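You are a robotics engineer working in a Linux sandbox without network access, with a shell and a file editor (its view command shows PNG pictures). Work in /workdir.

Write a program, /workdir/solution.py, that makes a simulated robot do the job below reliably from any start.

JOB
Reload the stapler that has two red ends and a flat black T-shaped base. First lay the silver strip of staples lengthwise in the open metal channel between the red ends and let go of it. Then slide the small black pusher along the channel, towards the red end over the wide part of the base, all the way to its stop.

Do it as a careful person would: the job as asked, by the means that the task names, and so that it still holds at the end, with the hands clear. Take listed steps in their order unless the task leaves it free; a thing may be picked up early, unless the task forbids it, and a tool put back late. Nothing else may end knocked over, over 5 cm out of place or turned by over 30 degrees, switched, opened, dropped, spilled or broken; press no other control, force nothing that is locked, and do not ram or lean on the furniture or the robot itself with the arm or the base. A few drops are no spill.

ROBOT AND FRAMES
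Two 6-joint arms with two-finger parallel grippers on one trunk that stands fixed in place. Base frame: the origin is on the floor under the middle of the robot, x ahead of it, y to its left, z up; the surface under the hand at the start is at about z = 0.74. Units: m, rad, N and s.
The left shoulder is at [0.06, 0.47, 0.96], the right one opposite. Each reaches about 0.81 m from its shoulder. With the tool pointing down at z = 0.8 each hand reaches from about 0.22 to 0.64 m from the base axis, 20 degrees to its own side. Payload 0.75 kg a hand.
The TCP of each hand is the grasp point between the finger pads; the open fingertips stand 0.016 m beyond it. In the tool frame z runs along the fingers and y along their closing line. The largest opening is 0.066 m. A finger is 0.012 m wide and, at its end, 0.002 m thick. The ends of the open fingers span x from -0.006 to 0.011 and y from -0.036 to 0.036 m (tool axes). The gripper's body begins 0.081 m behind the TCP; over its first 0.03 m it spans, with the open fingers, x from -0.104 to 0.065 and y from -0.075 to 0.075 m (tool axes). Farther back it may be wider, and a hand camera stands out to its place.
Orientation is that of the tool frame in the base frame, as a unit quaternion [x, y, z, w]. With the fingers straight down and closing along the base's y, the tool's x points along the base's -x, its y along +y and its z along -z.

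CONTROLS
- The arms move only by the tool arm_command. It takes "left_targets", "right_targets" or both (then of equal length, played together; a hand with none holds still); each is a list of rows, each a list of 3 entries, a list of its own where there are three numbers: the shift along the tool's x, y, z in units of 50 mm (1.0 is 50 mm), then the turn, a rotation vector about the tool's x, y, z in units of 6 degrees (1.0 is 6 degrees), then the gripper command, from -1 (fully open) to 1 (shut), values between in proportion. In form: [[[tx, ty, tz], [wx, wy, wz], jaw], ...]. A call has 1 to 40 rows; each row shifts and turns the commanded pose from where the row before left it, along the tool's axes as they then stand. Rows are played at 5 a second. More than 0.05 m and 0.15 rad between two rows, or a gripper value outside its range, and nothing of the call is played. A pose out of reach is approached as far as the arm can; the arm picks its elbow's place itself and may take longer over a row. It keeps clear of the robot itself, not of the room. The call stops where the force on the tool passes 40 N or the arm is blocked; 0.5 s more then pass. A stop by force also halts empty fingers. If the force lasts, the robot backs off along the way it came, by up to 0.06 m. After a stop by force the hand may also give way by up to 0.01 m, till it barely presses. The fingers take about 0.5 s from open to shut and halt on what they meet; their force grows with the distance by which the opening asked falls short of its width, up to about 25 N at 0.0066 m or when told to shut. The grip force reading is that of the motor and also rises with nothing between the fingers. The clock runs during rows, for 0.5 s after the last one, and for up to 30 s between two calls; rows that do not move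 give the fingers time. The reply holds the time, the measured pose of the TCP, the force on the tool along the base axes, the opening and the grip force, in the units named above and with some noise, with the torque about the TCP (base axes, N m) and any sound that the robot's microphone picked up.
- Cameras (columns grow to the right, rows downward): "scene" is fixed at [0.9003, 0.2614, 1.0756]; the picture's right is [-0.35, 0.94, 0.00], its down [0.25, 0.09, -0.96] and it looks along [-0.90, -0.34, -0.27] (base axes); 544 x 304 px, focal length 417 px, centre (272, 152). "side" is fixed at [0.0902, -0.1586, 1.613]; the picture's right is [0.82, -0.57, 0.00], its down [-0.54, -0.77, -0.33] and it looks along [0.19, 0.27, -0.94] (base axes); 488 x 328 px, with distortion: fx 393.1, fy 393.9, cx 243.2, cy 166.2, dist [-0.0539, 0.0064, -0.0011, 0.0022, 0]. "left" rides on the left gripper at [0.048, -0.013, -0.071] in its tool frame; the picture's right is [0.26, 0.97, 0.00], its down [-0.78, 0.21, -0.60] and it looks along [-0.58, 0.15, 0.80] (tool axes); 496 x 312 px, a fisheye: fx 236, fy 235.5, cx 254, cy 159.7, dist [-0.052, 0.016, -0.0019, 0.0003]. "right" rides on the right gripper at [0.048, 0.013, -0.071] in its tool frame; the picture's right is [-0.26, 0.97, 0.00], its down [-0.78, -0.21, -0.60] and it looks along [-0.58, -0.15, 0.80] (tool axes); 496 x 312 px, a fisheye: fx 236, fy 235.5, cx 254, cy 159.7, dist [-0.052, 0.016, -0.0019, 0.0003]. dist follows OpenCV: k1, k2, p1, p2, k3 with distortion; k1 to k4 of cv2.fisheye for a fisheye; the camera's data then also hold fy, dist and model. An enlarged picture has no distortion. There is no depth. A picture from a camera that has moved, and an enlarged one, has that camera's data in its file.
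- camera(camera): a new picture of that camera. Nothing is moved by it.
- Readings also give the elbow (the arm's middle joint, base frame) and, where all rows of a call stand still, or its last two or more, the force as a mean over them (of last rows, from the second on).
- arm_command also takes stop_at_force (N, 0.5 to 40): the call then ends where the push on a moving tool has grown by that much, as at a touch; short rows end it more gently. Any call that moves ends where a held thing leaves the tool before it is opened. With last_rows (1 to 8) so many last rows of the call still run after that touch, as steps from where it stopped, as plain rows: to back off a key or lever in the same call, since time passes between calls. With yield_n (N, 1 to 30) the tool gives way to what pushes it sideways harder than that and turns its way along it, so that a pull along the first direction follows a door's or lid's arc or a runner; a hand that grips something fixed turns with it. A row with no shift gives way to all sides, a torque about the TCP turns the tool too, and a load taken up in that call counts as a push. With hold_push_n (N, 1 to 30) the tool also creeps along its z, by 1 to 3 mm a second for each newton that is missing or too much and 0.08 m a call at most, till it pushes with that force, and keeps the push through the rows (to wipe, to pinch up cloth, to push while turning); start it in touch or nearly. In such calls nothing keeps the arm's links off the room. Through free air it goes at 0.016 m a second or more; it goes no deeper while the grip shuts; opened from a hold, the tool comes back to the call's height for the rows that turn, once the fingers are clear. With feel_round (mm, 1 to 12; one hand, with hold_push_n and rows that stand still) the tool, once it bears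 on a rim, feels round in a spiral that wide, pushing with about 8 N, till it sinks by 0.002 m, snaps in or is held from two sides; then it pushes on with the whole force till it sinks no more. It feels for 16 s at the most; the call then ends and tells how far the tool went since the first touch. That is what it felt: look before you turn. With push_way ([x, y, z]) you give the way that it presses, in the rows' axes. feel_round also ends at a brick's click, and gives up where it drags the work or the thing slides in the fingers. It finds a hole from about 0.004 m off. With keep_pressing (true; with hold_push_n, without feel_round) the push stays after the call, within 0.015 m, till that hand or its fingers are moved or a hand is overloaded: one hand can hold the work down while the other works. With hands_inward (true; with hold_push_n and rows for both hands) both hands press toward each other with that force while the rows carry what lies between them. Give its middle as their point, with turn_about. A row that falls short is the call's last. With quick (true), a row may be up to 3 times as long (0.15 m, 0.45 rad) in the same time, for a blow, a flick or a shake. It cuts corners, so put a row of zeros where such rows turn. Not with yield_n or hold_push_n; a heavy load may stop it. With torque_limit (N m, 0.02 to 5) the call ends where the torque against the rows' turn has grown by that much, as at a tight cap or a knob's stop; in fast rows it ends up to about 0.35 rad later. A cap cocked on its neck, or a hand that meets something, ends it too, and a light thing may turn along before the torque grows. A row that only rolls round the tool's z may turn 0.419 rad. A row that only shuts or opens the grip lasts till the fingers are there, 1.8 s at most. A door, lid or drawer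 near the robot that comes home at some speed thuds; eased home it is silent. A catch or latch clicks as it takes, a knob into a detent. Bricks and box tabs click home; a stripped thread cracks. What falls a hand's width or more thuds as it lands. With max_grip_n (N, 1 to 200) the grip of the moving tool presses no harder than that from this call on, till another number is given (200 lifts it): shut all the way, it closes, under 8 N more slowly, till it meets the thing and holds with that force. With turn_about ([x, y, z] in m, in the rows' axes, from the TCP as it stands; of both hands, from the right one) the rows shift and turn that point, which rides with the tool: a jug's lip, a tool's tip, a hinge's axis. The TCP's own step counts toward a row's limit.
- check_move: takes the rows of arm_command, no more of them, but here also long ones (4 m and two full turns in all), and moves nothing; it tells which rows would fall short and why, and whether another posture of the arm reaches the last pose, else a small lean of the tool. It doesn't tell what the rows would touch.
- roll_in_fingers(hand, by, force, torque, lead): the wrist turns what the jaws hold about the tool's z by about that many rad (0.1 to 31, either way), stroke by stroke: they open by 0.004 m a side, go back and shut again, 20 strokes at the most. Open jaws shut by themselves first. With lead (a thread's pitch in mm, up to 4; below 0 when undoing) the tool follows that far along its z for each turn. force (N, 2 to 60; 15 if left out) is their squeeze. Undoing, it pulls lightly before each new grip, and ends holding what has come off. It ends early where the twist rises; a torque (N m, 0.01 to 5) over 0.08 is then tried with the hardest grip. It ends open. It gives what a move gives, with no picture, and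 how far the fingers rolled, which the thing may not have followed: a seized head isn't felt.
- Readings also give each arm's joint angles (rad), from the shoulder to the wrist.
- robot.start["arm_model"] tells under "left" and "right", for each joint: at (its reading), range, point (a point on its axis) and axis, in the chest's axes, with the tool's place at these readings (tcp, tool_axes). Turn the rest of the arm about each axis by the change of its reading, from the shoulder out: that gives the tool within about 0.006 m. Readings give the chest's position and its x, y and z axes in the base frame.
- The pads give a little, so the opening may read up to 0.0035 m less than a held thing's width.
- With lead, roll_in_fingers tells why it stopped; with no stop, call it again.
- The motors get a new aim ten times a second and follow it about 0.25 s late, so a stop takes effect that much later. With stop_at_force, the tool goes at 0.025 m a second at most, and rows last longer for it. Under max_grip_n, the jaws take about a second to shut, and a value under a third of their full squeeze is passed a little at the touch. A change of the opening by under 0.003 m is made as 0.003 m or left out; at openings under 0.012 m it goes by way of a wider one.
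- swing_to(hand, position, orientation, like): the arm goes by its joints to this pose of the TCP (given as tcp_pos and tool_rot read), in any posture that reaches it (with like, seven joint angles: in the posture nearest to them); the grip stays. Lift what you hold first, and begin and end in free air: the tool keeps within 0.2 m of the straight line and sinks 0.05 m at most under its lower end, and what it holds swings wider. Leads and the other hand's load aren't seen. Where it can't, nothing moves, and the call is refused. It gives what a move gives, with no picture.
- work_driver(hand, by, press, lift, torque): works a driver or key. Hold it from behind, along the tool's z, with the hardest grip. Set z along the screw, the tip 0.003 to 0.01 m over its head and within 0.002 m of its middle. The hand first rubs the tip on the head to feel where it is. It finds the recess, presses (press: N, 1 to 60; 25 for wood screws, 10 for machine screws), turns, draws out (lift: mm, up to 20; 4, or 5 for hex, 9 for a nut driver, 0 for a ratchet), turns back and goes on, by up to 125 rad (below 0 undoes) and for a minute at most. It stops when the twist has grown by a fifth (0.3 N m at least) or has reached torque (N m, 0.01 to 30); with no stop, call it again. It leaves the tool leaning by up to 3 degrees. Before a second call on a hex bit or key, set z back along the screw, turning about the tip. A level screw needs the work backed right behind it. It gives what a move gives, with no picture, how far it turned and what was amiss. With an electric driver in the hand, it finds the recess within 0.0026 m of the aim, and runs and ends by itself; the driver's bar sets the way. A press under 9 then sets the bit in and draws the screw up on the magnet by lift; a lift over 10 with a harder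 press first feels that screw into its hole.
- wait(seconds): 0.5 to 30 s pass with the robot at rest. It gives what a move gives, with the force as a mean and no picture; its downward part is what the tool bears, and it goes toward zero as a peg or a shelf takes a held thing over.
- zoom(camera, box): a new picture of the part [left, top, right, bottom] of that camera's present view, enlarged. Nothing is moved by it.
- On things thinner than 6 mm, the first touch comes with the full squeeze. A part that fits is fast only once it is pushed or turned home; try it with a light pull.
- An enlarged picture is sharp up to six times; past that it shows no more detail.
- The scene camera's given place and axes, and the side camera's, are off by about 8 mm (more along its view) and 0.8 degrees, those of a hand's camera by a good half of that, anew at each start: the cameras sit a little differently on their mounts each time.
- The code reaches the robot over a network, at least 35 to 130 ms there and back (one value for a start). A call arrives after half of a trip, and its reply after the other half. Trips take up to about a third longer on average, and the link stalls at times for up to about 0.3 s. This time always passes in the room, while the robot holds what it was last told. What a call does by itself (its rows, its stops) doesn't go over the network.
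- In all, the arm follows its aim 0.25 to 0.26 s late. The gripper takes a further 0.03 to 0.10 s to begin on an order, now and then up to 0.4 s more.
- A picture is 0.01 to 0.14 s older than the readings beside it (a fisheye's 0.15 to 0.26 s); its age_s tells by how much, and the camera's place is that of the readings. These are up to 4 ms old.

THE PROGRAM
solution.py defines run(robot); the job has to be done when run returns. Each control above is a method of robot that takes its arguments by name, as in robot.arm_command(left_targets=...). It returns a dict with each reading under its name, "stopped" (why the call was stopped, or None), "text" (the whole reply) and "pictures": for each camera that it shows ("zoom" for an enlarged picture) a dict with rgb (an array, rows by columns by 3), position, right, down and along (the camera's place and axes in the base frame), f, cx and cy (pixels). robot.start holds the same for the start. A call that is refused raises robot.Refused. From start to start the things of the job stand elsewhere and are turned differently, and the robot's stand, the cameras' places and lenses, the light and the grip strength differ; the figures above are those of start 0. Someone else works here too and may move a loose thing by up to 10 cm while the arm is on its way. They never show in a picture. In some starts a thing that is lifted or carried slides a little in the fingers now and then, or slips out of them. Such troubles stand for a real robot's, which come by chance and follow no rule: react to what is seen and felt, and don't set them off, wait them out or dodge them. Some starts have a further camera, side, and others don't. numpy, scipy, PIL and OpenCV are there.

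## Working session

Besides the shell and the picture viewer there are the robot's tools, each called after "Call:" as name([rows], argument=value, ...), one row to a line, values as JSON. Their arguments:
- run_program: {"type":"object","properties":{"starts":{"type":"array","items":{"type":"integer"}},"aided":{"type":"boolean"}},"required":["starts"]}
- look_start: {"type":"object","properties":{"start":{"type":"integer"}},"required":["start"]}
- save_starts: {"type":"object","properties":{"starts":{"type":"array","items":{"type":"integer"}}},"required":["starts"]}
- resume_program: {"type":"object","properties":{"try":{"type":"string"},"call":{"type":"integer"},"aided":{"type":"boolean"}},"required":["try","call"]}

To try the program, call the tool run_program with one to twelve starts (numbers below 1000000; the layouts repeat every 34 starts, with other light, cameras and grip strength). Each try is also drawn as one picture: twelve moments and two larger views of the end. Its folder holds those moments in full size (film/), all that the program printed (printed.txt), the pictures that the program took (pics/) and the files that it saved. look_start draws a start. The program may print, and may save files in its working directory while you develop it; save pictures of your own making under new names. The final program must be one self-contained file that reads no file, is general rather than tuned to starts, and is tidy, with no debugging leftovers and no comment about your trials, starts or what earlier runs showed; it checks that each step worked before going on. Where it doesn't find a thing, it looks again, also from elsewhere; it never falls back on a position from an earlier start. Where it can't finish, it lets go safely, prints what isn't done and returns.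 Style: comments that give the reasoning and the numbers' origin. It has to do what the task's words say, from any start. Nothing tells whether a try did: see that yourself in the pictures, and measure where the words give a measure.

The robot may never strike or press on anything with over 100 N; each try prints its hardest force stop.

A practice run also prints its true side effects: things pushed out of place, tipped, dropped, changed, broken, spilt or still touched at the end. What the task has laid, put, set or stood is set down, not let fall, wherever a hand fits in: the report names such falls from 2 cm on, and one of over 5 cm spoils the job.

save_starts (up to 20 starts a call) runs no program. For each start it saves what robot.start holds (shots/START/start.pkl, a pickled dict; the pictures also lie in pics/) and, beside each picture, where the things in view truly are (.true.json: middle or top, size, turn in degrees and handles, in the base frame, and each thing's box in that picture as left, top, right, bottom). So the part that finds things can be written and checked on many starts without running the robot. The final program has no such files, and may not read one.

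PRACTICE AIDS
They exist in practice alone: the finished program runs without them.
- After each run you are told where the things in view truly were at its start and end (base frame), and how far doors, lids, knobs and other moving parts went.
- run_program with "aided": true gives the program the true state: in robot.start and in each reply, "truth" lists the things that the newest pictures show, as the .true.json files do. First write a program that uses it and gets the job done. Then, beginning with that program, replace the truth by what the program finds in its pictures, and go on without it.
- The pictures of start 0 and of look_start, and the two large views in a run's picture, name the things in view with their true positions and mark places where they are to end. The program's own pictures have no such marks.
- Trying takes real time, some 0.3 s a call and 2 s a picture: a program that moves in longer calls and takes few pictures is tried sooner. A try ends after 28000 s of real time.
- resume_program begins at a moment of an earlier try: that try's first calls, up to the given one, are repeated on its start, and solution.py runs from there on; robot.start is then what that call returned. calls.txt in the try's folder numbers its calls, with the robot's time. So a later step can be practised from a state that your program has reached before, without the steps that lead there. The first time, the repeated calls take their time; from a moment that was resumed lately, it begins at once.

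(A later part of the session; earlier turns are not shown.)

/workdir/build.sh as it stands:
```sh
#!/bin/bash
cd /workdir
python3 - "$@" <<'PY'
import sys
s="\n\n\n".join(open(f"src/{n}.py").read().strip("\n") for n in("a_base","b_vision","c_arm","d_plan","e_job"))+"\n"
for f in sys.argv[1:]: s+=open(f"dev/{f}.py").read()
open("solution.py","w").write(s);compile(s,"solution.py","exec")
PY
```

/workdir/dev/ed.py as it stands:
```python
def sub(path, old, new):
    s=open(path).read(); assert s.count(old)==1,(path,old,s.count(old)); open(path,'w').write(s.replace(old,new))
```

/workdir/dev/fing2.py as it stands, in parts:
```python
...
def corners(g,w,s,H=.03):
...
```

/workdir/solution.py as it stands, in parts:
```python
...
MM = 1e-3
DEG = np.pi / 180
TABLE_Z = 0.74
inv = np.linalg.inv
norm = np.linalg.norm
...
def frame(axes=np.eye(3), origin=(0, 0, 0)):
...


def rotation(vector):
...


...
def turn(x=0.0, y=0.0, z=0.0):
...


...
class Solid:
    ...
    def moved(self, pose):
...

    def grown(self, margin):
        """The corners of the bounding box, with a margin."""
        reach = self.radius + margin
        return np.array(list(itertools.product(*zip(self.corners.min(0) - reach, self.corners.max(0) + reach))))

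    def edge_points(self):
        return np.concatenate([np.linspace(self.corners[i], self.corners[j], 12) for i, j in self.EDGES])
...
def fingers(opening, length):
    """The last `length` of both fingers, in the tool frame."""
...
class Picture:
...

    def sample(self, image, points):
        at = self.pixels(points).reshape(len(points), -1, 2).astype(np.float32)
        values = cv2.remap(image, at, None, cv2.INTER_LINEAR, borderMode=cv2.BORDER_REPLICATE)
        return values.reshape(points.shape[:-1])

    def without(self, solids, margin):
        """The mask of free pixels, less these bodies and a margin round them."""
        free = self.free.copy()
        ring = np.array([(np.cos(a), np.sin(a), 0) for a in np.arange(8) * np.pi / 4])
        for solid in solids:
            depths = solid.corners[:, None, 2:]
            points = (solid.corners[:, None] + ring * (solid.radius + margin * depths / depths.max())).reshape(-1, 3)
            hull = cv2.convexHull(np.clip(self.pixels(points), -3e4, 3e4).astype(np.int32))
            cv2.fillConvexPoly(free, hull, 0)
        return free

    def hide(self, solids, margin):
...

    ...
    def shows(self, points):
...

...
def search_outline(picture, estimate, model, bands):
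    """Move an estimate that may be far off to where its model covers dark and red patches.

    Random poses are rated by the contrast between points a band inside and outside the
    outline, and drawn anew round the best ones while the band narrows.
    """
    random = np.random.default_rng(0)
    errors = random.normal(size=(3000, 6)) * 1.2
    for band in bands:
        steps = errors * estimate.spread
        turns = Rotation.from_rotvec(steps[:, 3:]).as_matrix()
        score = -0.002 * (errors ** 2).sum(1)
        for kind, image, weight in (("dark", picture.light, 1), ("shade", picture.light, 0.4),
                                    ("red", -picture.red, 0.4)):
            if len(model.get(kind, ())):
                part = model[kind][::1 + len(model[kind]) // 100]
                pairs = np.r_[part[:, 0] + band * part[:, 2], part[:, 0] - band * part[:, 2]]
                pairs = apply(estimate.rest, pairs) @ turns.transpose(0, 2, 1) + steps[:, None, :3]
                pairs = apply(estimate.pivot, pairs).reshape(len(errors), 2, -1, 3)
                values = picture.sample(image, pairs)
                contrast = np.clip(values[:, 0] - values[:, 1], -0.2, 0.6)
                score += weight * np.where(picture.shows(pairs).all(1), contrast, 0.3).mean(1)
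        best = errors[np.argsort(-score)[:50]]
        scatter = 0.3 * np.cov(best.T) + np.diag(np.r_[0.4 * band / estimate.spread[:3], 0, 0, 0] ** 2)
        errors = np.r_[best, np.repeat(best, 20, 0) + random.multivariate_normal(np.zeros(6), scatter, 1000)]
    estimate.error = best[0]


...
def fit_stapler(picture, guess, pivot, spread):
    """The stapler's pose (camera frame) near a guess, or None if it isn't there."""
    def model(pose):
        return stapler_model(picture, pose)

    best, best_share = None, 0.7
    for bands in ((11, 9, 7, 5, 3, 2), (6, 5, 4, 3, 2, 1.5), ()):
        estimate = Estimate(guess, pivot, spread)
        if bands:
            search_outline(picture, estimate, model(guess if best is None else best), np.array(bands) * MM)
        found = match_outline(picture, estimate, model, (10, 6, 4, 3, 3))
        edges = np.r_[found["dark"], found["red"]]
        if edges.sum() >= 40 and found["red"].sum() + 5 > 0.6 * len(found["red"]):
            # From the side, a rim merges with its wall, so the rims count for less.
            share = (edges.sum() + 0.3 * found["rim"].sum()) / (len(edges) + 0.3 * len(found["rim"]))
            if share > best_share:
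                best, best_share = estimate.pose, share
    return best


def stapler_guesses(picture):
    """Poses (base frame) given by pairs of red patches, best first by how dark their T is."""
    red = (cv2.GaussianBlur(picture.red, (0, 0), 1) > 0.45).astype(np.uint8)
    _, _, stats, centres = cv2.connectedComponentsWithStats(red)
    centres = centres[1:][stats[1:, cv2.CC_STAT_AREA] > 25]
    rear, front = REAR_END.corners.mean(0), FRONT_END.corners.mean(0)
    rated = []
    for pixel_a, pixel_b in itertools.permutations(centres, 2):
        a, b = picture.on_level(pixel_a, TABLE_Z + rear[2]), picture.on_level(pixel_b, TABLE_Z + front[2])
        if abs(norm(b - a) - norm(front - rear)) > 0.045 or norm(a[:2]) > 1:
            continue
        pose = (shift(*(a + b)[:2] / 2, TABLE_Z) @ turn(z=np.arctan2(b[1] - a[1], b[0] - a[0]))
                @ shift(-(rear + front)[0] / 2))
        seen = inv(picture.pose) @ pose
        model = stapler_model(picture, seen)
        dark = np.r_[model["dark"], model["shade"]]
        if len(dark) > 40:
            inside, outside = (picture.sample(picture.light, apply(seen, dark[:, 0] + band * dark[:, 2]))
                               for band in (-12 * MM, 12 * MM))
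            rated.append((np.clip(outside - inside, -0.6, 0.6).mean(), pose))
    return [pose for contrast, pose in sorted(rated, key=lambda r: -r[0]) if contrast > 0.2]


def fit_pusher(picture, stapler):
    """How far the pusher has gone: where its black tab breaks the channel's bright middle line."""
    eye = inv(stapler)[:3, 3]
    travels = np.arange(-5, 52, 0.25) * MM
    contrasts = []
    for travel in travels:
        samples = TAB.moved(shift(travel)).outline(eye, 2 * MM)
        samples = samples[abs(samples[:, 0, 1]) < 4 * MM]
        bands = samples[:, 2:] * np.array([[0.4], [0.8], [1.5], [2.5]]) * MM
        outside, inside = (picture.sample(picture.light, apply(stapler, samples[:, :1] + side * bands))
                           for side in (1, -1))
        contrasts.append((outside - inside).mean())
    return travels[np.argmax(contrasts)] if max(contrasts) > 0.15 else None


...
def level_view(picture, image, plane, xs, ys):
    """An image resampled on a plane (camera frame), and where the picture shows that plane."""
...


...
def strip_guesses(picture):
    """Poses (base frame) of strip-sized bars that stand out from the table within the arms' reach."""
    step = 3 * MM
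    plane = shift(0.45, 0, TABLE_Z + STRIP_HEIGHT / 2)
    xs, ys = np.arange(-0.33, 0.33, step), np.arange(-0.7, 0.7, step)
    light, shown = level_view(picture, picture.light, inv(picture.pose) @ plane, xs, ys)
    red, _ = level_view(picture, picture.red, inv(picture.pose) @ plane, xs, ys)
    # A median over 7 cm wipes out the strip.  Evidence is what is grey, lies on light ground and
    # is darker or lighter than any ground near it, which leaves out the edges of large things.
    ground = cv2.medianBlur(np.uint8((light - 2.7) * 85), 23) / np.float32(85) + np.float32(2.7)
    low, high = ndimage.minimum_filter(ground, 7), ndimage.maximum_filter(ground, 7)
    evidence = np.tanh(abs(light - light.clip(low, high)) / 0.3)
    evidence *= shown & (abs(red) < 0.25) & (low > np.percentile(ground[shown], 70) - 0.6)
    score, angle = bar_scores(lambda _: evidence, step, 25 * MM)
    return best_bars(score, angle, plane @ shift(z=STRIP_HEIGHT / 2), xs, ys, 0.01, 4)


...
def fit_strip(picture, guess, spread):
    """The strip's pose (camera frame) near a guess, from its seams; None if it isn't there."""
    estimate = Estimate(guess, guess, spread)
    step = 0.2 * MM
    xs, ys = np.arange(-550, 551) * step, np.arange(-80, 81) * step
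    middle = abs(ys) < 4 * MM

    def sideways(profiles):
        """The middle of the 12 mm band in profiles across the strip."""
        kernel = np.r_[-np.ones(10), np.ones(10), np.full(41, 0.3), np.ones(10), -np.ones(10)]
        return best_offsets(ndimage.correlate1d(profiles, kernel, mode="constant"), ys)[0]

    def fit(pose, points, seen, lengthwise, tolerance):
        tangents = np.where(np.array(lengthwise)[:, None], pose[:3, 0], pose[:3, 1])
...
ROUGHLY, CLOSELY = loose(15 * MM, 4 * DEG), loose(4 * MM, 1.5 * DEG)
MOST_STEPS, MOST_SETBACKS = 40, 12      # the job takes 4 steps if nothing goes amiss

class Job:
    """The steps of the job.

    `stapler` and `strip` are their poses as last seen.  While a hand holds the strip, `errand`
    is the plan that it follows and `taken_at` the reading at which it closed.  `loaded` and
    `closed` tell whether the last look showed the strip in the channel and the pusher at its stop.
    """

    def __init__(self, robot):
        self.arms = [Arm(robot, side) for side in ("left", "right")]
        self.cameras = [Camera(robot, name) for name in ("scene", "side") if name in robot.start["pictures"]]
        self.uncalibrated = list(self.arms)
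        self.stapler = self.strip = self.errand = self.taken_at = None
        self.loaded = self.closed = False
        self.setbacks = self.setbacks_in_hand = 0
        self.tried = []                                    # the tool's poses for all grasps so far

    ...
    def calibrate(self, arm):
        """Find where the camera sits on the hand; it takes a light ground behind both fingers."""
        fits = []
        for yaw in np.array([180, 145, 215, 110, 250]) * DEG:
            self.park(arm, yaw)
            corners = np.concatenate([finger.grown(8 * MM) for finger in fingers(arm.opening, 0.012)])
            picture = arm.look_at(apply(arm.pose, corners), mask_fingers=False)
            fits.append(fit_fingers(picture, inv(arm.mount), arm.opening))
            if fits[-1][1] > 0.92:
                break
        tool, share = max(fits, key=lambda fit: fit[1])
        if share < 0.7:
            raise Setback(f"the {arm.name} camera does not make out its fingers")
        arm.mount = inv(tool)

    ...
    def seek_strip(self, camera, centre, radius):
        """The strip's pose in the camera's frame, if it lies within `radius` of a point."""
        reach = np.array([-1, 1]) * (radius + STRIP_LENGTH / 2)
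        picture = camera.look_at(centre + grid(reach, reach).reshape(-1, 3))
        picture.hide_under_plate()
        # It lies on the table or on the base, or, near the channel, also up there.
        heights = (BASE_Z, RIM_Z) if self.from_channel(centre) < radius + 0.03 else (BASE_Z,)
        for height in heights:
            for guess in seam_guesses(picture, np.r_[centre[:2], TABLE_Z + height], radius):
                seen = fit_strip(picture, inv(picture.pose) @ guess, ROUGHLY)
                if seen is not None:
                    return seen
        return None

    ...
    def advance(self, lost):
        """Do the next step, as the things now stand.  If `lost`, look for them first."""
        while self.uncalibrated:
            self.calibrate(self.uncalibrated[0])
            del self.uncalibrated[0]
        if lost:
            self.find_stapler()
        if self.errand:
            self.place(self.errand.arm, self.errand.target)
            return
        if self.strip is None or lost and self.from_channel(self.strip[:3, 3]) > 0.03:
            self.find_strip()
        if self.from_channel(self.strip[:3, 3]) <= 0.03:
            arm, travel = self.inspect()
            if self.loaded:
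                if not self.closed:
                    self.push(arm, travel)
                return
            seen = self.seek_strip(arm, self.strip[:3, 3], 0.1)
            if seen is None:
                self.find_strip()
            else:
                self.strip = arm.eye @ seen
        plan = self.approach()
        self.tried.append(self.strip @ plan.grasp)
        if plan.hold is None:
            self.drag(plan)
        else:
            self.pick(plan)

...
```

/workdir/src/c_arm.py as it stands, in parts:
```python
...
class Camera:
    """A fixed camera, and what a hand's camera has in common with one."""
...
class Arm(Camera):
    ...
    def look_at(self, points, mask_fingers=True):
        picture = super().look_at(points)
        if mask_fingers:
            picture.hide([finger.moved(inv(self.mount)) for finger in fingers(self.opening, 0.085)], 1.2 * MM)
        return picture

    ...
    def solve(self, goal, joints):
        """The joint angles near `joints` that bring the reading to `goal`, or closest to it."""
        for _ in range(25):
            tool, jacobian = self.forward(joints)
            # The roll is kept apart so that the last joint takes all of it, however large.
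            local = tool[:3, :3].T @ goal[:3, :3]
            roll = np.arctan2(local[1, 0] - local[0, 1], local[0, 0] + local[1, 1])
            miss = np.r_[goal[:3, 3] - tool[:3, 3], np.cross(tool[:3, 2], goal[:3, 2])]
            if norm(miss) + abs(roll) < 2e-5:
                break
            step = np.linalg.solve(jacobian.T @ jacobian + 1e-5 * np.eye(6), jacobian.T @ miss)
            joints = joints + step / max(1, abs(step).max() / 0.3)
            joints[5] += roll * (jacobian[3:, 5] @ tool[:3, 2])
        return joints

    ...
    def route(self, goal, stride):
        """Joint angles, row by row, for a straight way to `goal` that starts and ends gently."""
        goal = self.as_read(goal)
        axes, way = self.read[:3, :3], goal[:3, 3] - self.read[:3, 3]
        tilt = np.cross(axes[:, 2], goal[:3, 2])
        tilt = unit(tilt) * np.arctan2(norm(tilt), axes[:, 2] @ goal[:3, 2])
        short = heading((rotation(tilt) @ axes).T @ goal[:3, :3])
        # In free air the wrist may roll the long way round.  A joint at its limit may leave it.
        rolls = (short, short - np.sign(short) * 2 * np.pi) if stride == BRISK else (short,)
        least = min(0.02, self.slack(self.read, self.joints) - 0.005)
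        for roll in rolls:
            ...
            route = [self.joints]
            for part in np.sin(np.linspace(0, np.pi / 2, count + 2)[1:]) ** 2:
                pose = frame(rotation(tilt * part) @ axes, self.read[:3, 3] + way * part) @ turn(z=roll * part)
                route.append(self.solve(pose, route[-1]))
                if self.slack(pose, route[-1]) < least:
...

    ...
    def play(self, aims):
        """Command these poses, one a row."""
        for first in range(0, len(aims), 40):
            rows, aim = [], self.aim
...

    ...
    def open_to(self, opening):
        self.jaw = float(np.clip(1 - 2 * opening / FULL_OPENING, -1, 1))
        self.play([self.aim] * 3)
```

```bash
cd /workdir && python3 - <<'E'
import sys; sys.path.insert(0,'dev')
from ed import sub
A,B,C,D,J=(f'src/{n}.py' for n in("a_base","b_vision","c_arm","d_plan","e_job"))
sub(A,'''        reach = self.radius + margin
        return np.array(list(itertools.product(*zip(self.corners.min(0) - reach, self.corners.max(0) + reach))))
''','''        reach = self.radius + margin
        spans = zip(self.corners.min(0) - reach, self.corners.max(0) + reach)
        return np.array(list(itertools.product(*spans)))
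''')
sub(A,'TABLE_Z = 0.74\n','TABLE_Z = 0.74                  # as the task gives it; the hands\' cameras refine all heights\n')
sub(B,'''            points = (solid.corners[:, None] + ring * (solid.radius + margin * depths / depths.max())).reshape(-1, 3)
''','''            reach = solid.radius + margin * depths / depths.max()      # as many pixels near as far
            points = (solid.corners[:, None] + ring * reach).reshape(-1, 3)
''')
sub(B,'''    def sample(self, image, points):
''','''    def sample(self, image, points):
        if not len(points):
            return np.zeros(points.shape[:-1])
''')
sub(B,'''        errors = np.r_[best, np.repeat(best, 20, 0) + random.multivariate_normal(np.zeros(6), scatter, 1000)]
''','''        drawn = np.repeat(best, 20, 0) + random.multivariate_normal(np.zeros(6), scatter, 20 * len(best))
        errors = np.r_[best, drawn]
''')
sub(B,'''                contrast = np.clip(values[:, 0] - values[:, 1], -0.2, 0.6)
''','''                # Capped, so that no single strong edge decides; what is hidden counts half.
                contrast = np.clip(values[:, 0] - values[:, 1], -0.2, 0.6)
''')
sub(B,'''    """The stapler's pose (camera frame) near a guess, or None if it isn't there."""
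''','''    """The stapler's pose (camera frame) near a guess, or None if it isn't there.

    The best of a wide search, a narrow one and none is taken.  Shadows and glare may spoil a
    part of the outline, but 70 % of what is in view has to lie on edges, and 40 samples (about
    14 cm) at least.  So has most of the red outline, which other dark slabs lack.
    """
''')
sub(B,'''    """Poses (base frame) given by pairs of red patches, best first by how dark their T is."""
''','''    """Poses (base frame) given by pairs of red patches, best first by how dark their T is.

    A red patch has half as much red again as green.  The pair's spacing may be off by a fifth,
    since a camera that looks low over the table turns a degree of tilt into centimetres.
    """
''')
sub(B,'''    """How far the pusher has gone: where its black tab breaks the channel's bright middle line."""
''','''    """How far the pusher has gone: where its black tab breaks the channel's bright middle line.

    None if no place is darker than its surround by a sixth.
    """
''')
sub(B,'''    red, _ = level_view(picture, picture.red, inv(picture.pose) @ plane, xs, ys)
''','''    red, _ = level_view(picture, picture.red, inv(picture.pose) @ plane, xs, ys)
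    if not shown.any():
        return []
''')
sub(B,'''    """The strip's pose (camera frame) near a guess, from its seams; None if it isn't there."""
''','''    """The strip's pose (camera frame) near a guess, from its seams; None if it isn't there.

    The fingers may hide much of it, so 7 of the 25 seams are enough.
    """
''')
sub(C,'''            if norm(miss) + abs(roll) < 2e-5:
''','''            if norm(miss) + abs(roll) < 2e-5:              # a fifth of the readings' last digit
''')
sub(C,'''                pose = frame(rotation(tilt * part) @ axes, self.read[:3, 3] + way * part) @ turn(z=roll * part)
''','''                pose = frame(rotation(tilt * part) @ axes @ rotation((0, 0, roll * part)),
                             self.read[:3, 3] + way * part)
''')
sub(C,'''            picture.hide([finger.moved(inv(self.mount)) for finger in fingers(self.opening, 0.085)], 1.2 * MM)
''','''            whole = fingers(self.opening, 0.085)
            picture.hide([finger.moved(inv(self.mount)) for finger in whole], 1.2 * MM)
''')
sub(C,'''        """Command these poses, one a row."""
''','''        """Command these poses, one a row: 40 rows a call, in units of 50 mm and 6 degrees."""
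''')
sub(C,'''        self.play([self.aim] * 3)
''','''        self.play([self.aim] * 3)                          # 0.6 s; the fingers take 0.5 s
''')
sub(J,'''        self.cameras = [Camera(robot, name) for name in ("scene", "side") if name in robot.start["pictures"]]
''','''        self.cameras = [Camera(robot, name) for name in ("scene", "side")
                        if name in robot.start["pictures"]]
''')
sub(J,'''MOST_STEPS, MOST_SETBACKS = 40, 12 ''','''NEAR_CHANNEL = 0.03             # twice that error: a strip that seems this near may lie in it
MOST_STEPS, MOST_SETBACKS = 40, 12 ''')
sub(J,'< radius + 0.03 else','< radius + NEAR_CHANNEL else')
sub(J,'self.strip[:3, 3]) > 0.03:','self.strip[:3, 3]) > NEAR_CHANNEL:')
sub(J,'self.strip[:3, 3]) <= 0.03:','self.strip[:3, 3]) <= NEAR_CHANNEL:')
sub(J,'''        """Find where the camera sits on the hand; it takes a light ground behind both fingers."""
''','''        """Find where the camera sits on the hand.

        It takes a light ground behind the black fingers, so the hand turns until nearly all of
        their outline shows.  One finger alone would make up half of it, which is not enough.
        """
''')
sub(J,'''    `closed` tell whether the last look showed the strip in the channel and the pusher at its stop.
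''','''    `closed` tell whether the last look showed the strip in the channel and the pusher at its stop.
    The triples given to `steer` and `settle` are the errors allowed along the hand, across it and
    in height, in mm; they shrink with the room that is left.
''')
E
./build.sh; awk 'length>108{print FILENAME": "FNR": "length}' solution.py; grep -n -i -E "trial|earlier|truth|debug|open\(|pickle|start [0-9]|todo" solution.py; wc -l solution.py; sed -n 95,108p src/c_arm.py
```

```text
1461 solution.py
    def eye(self):
        return self.pose @ self.mount

    def overview(self):
        return self.look_at(apply(self.eye, [(-1, 0, 1), (1, 0, 1), (0, -1, 1), (0, 0.4, 1)]))

    def look_at(self, points, mask_fingers=True):
        picture = super().look_at(points)
        if mask_fingers:
            whole = fingers(self.opening, 0.085)
            picture.hide([finger.moved(inv(self.mount)) for finger in whole], 1.2 * MM)
        return picture

    def locate(self, seen, expected):
```

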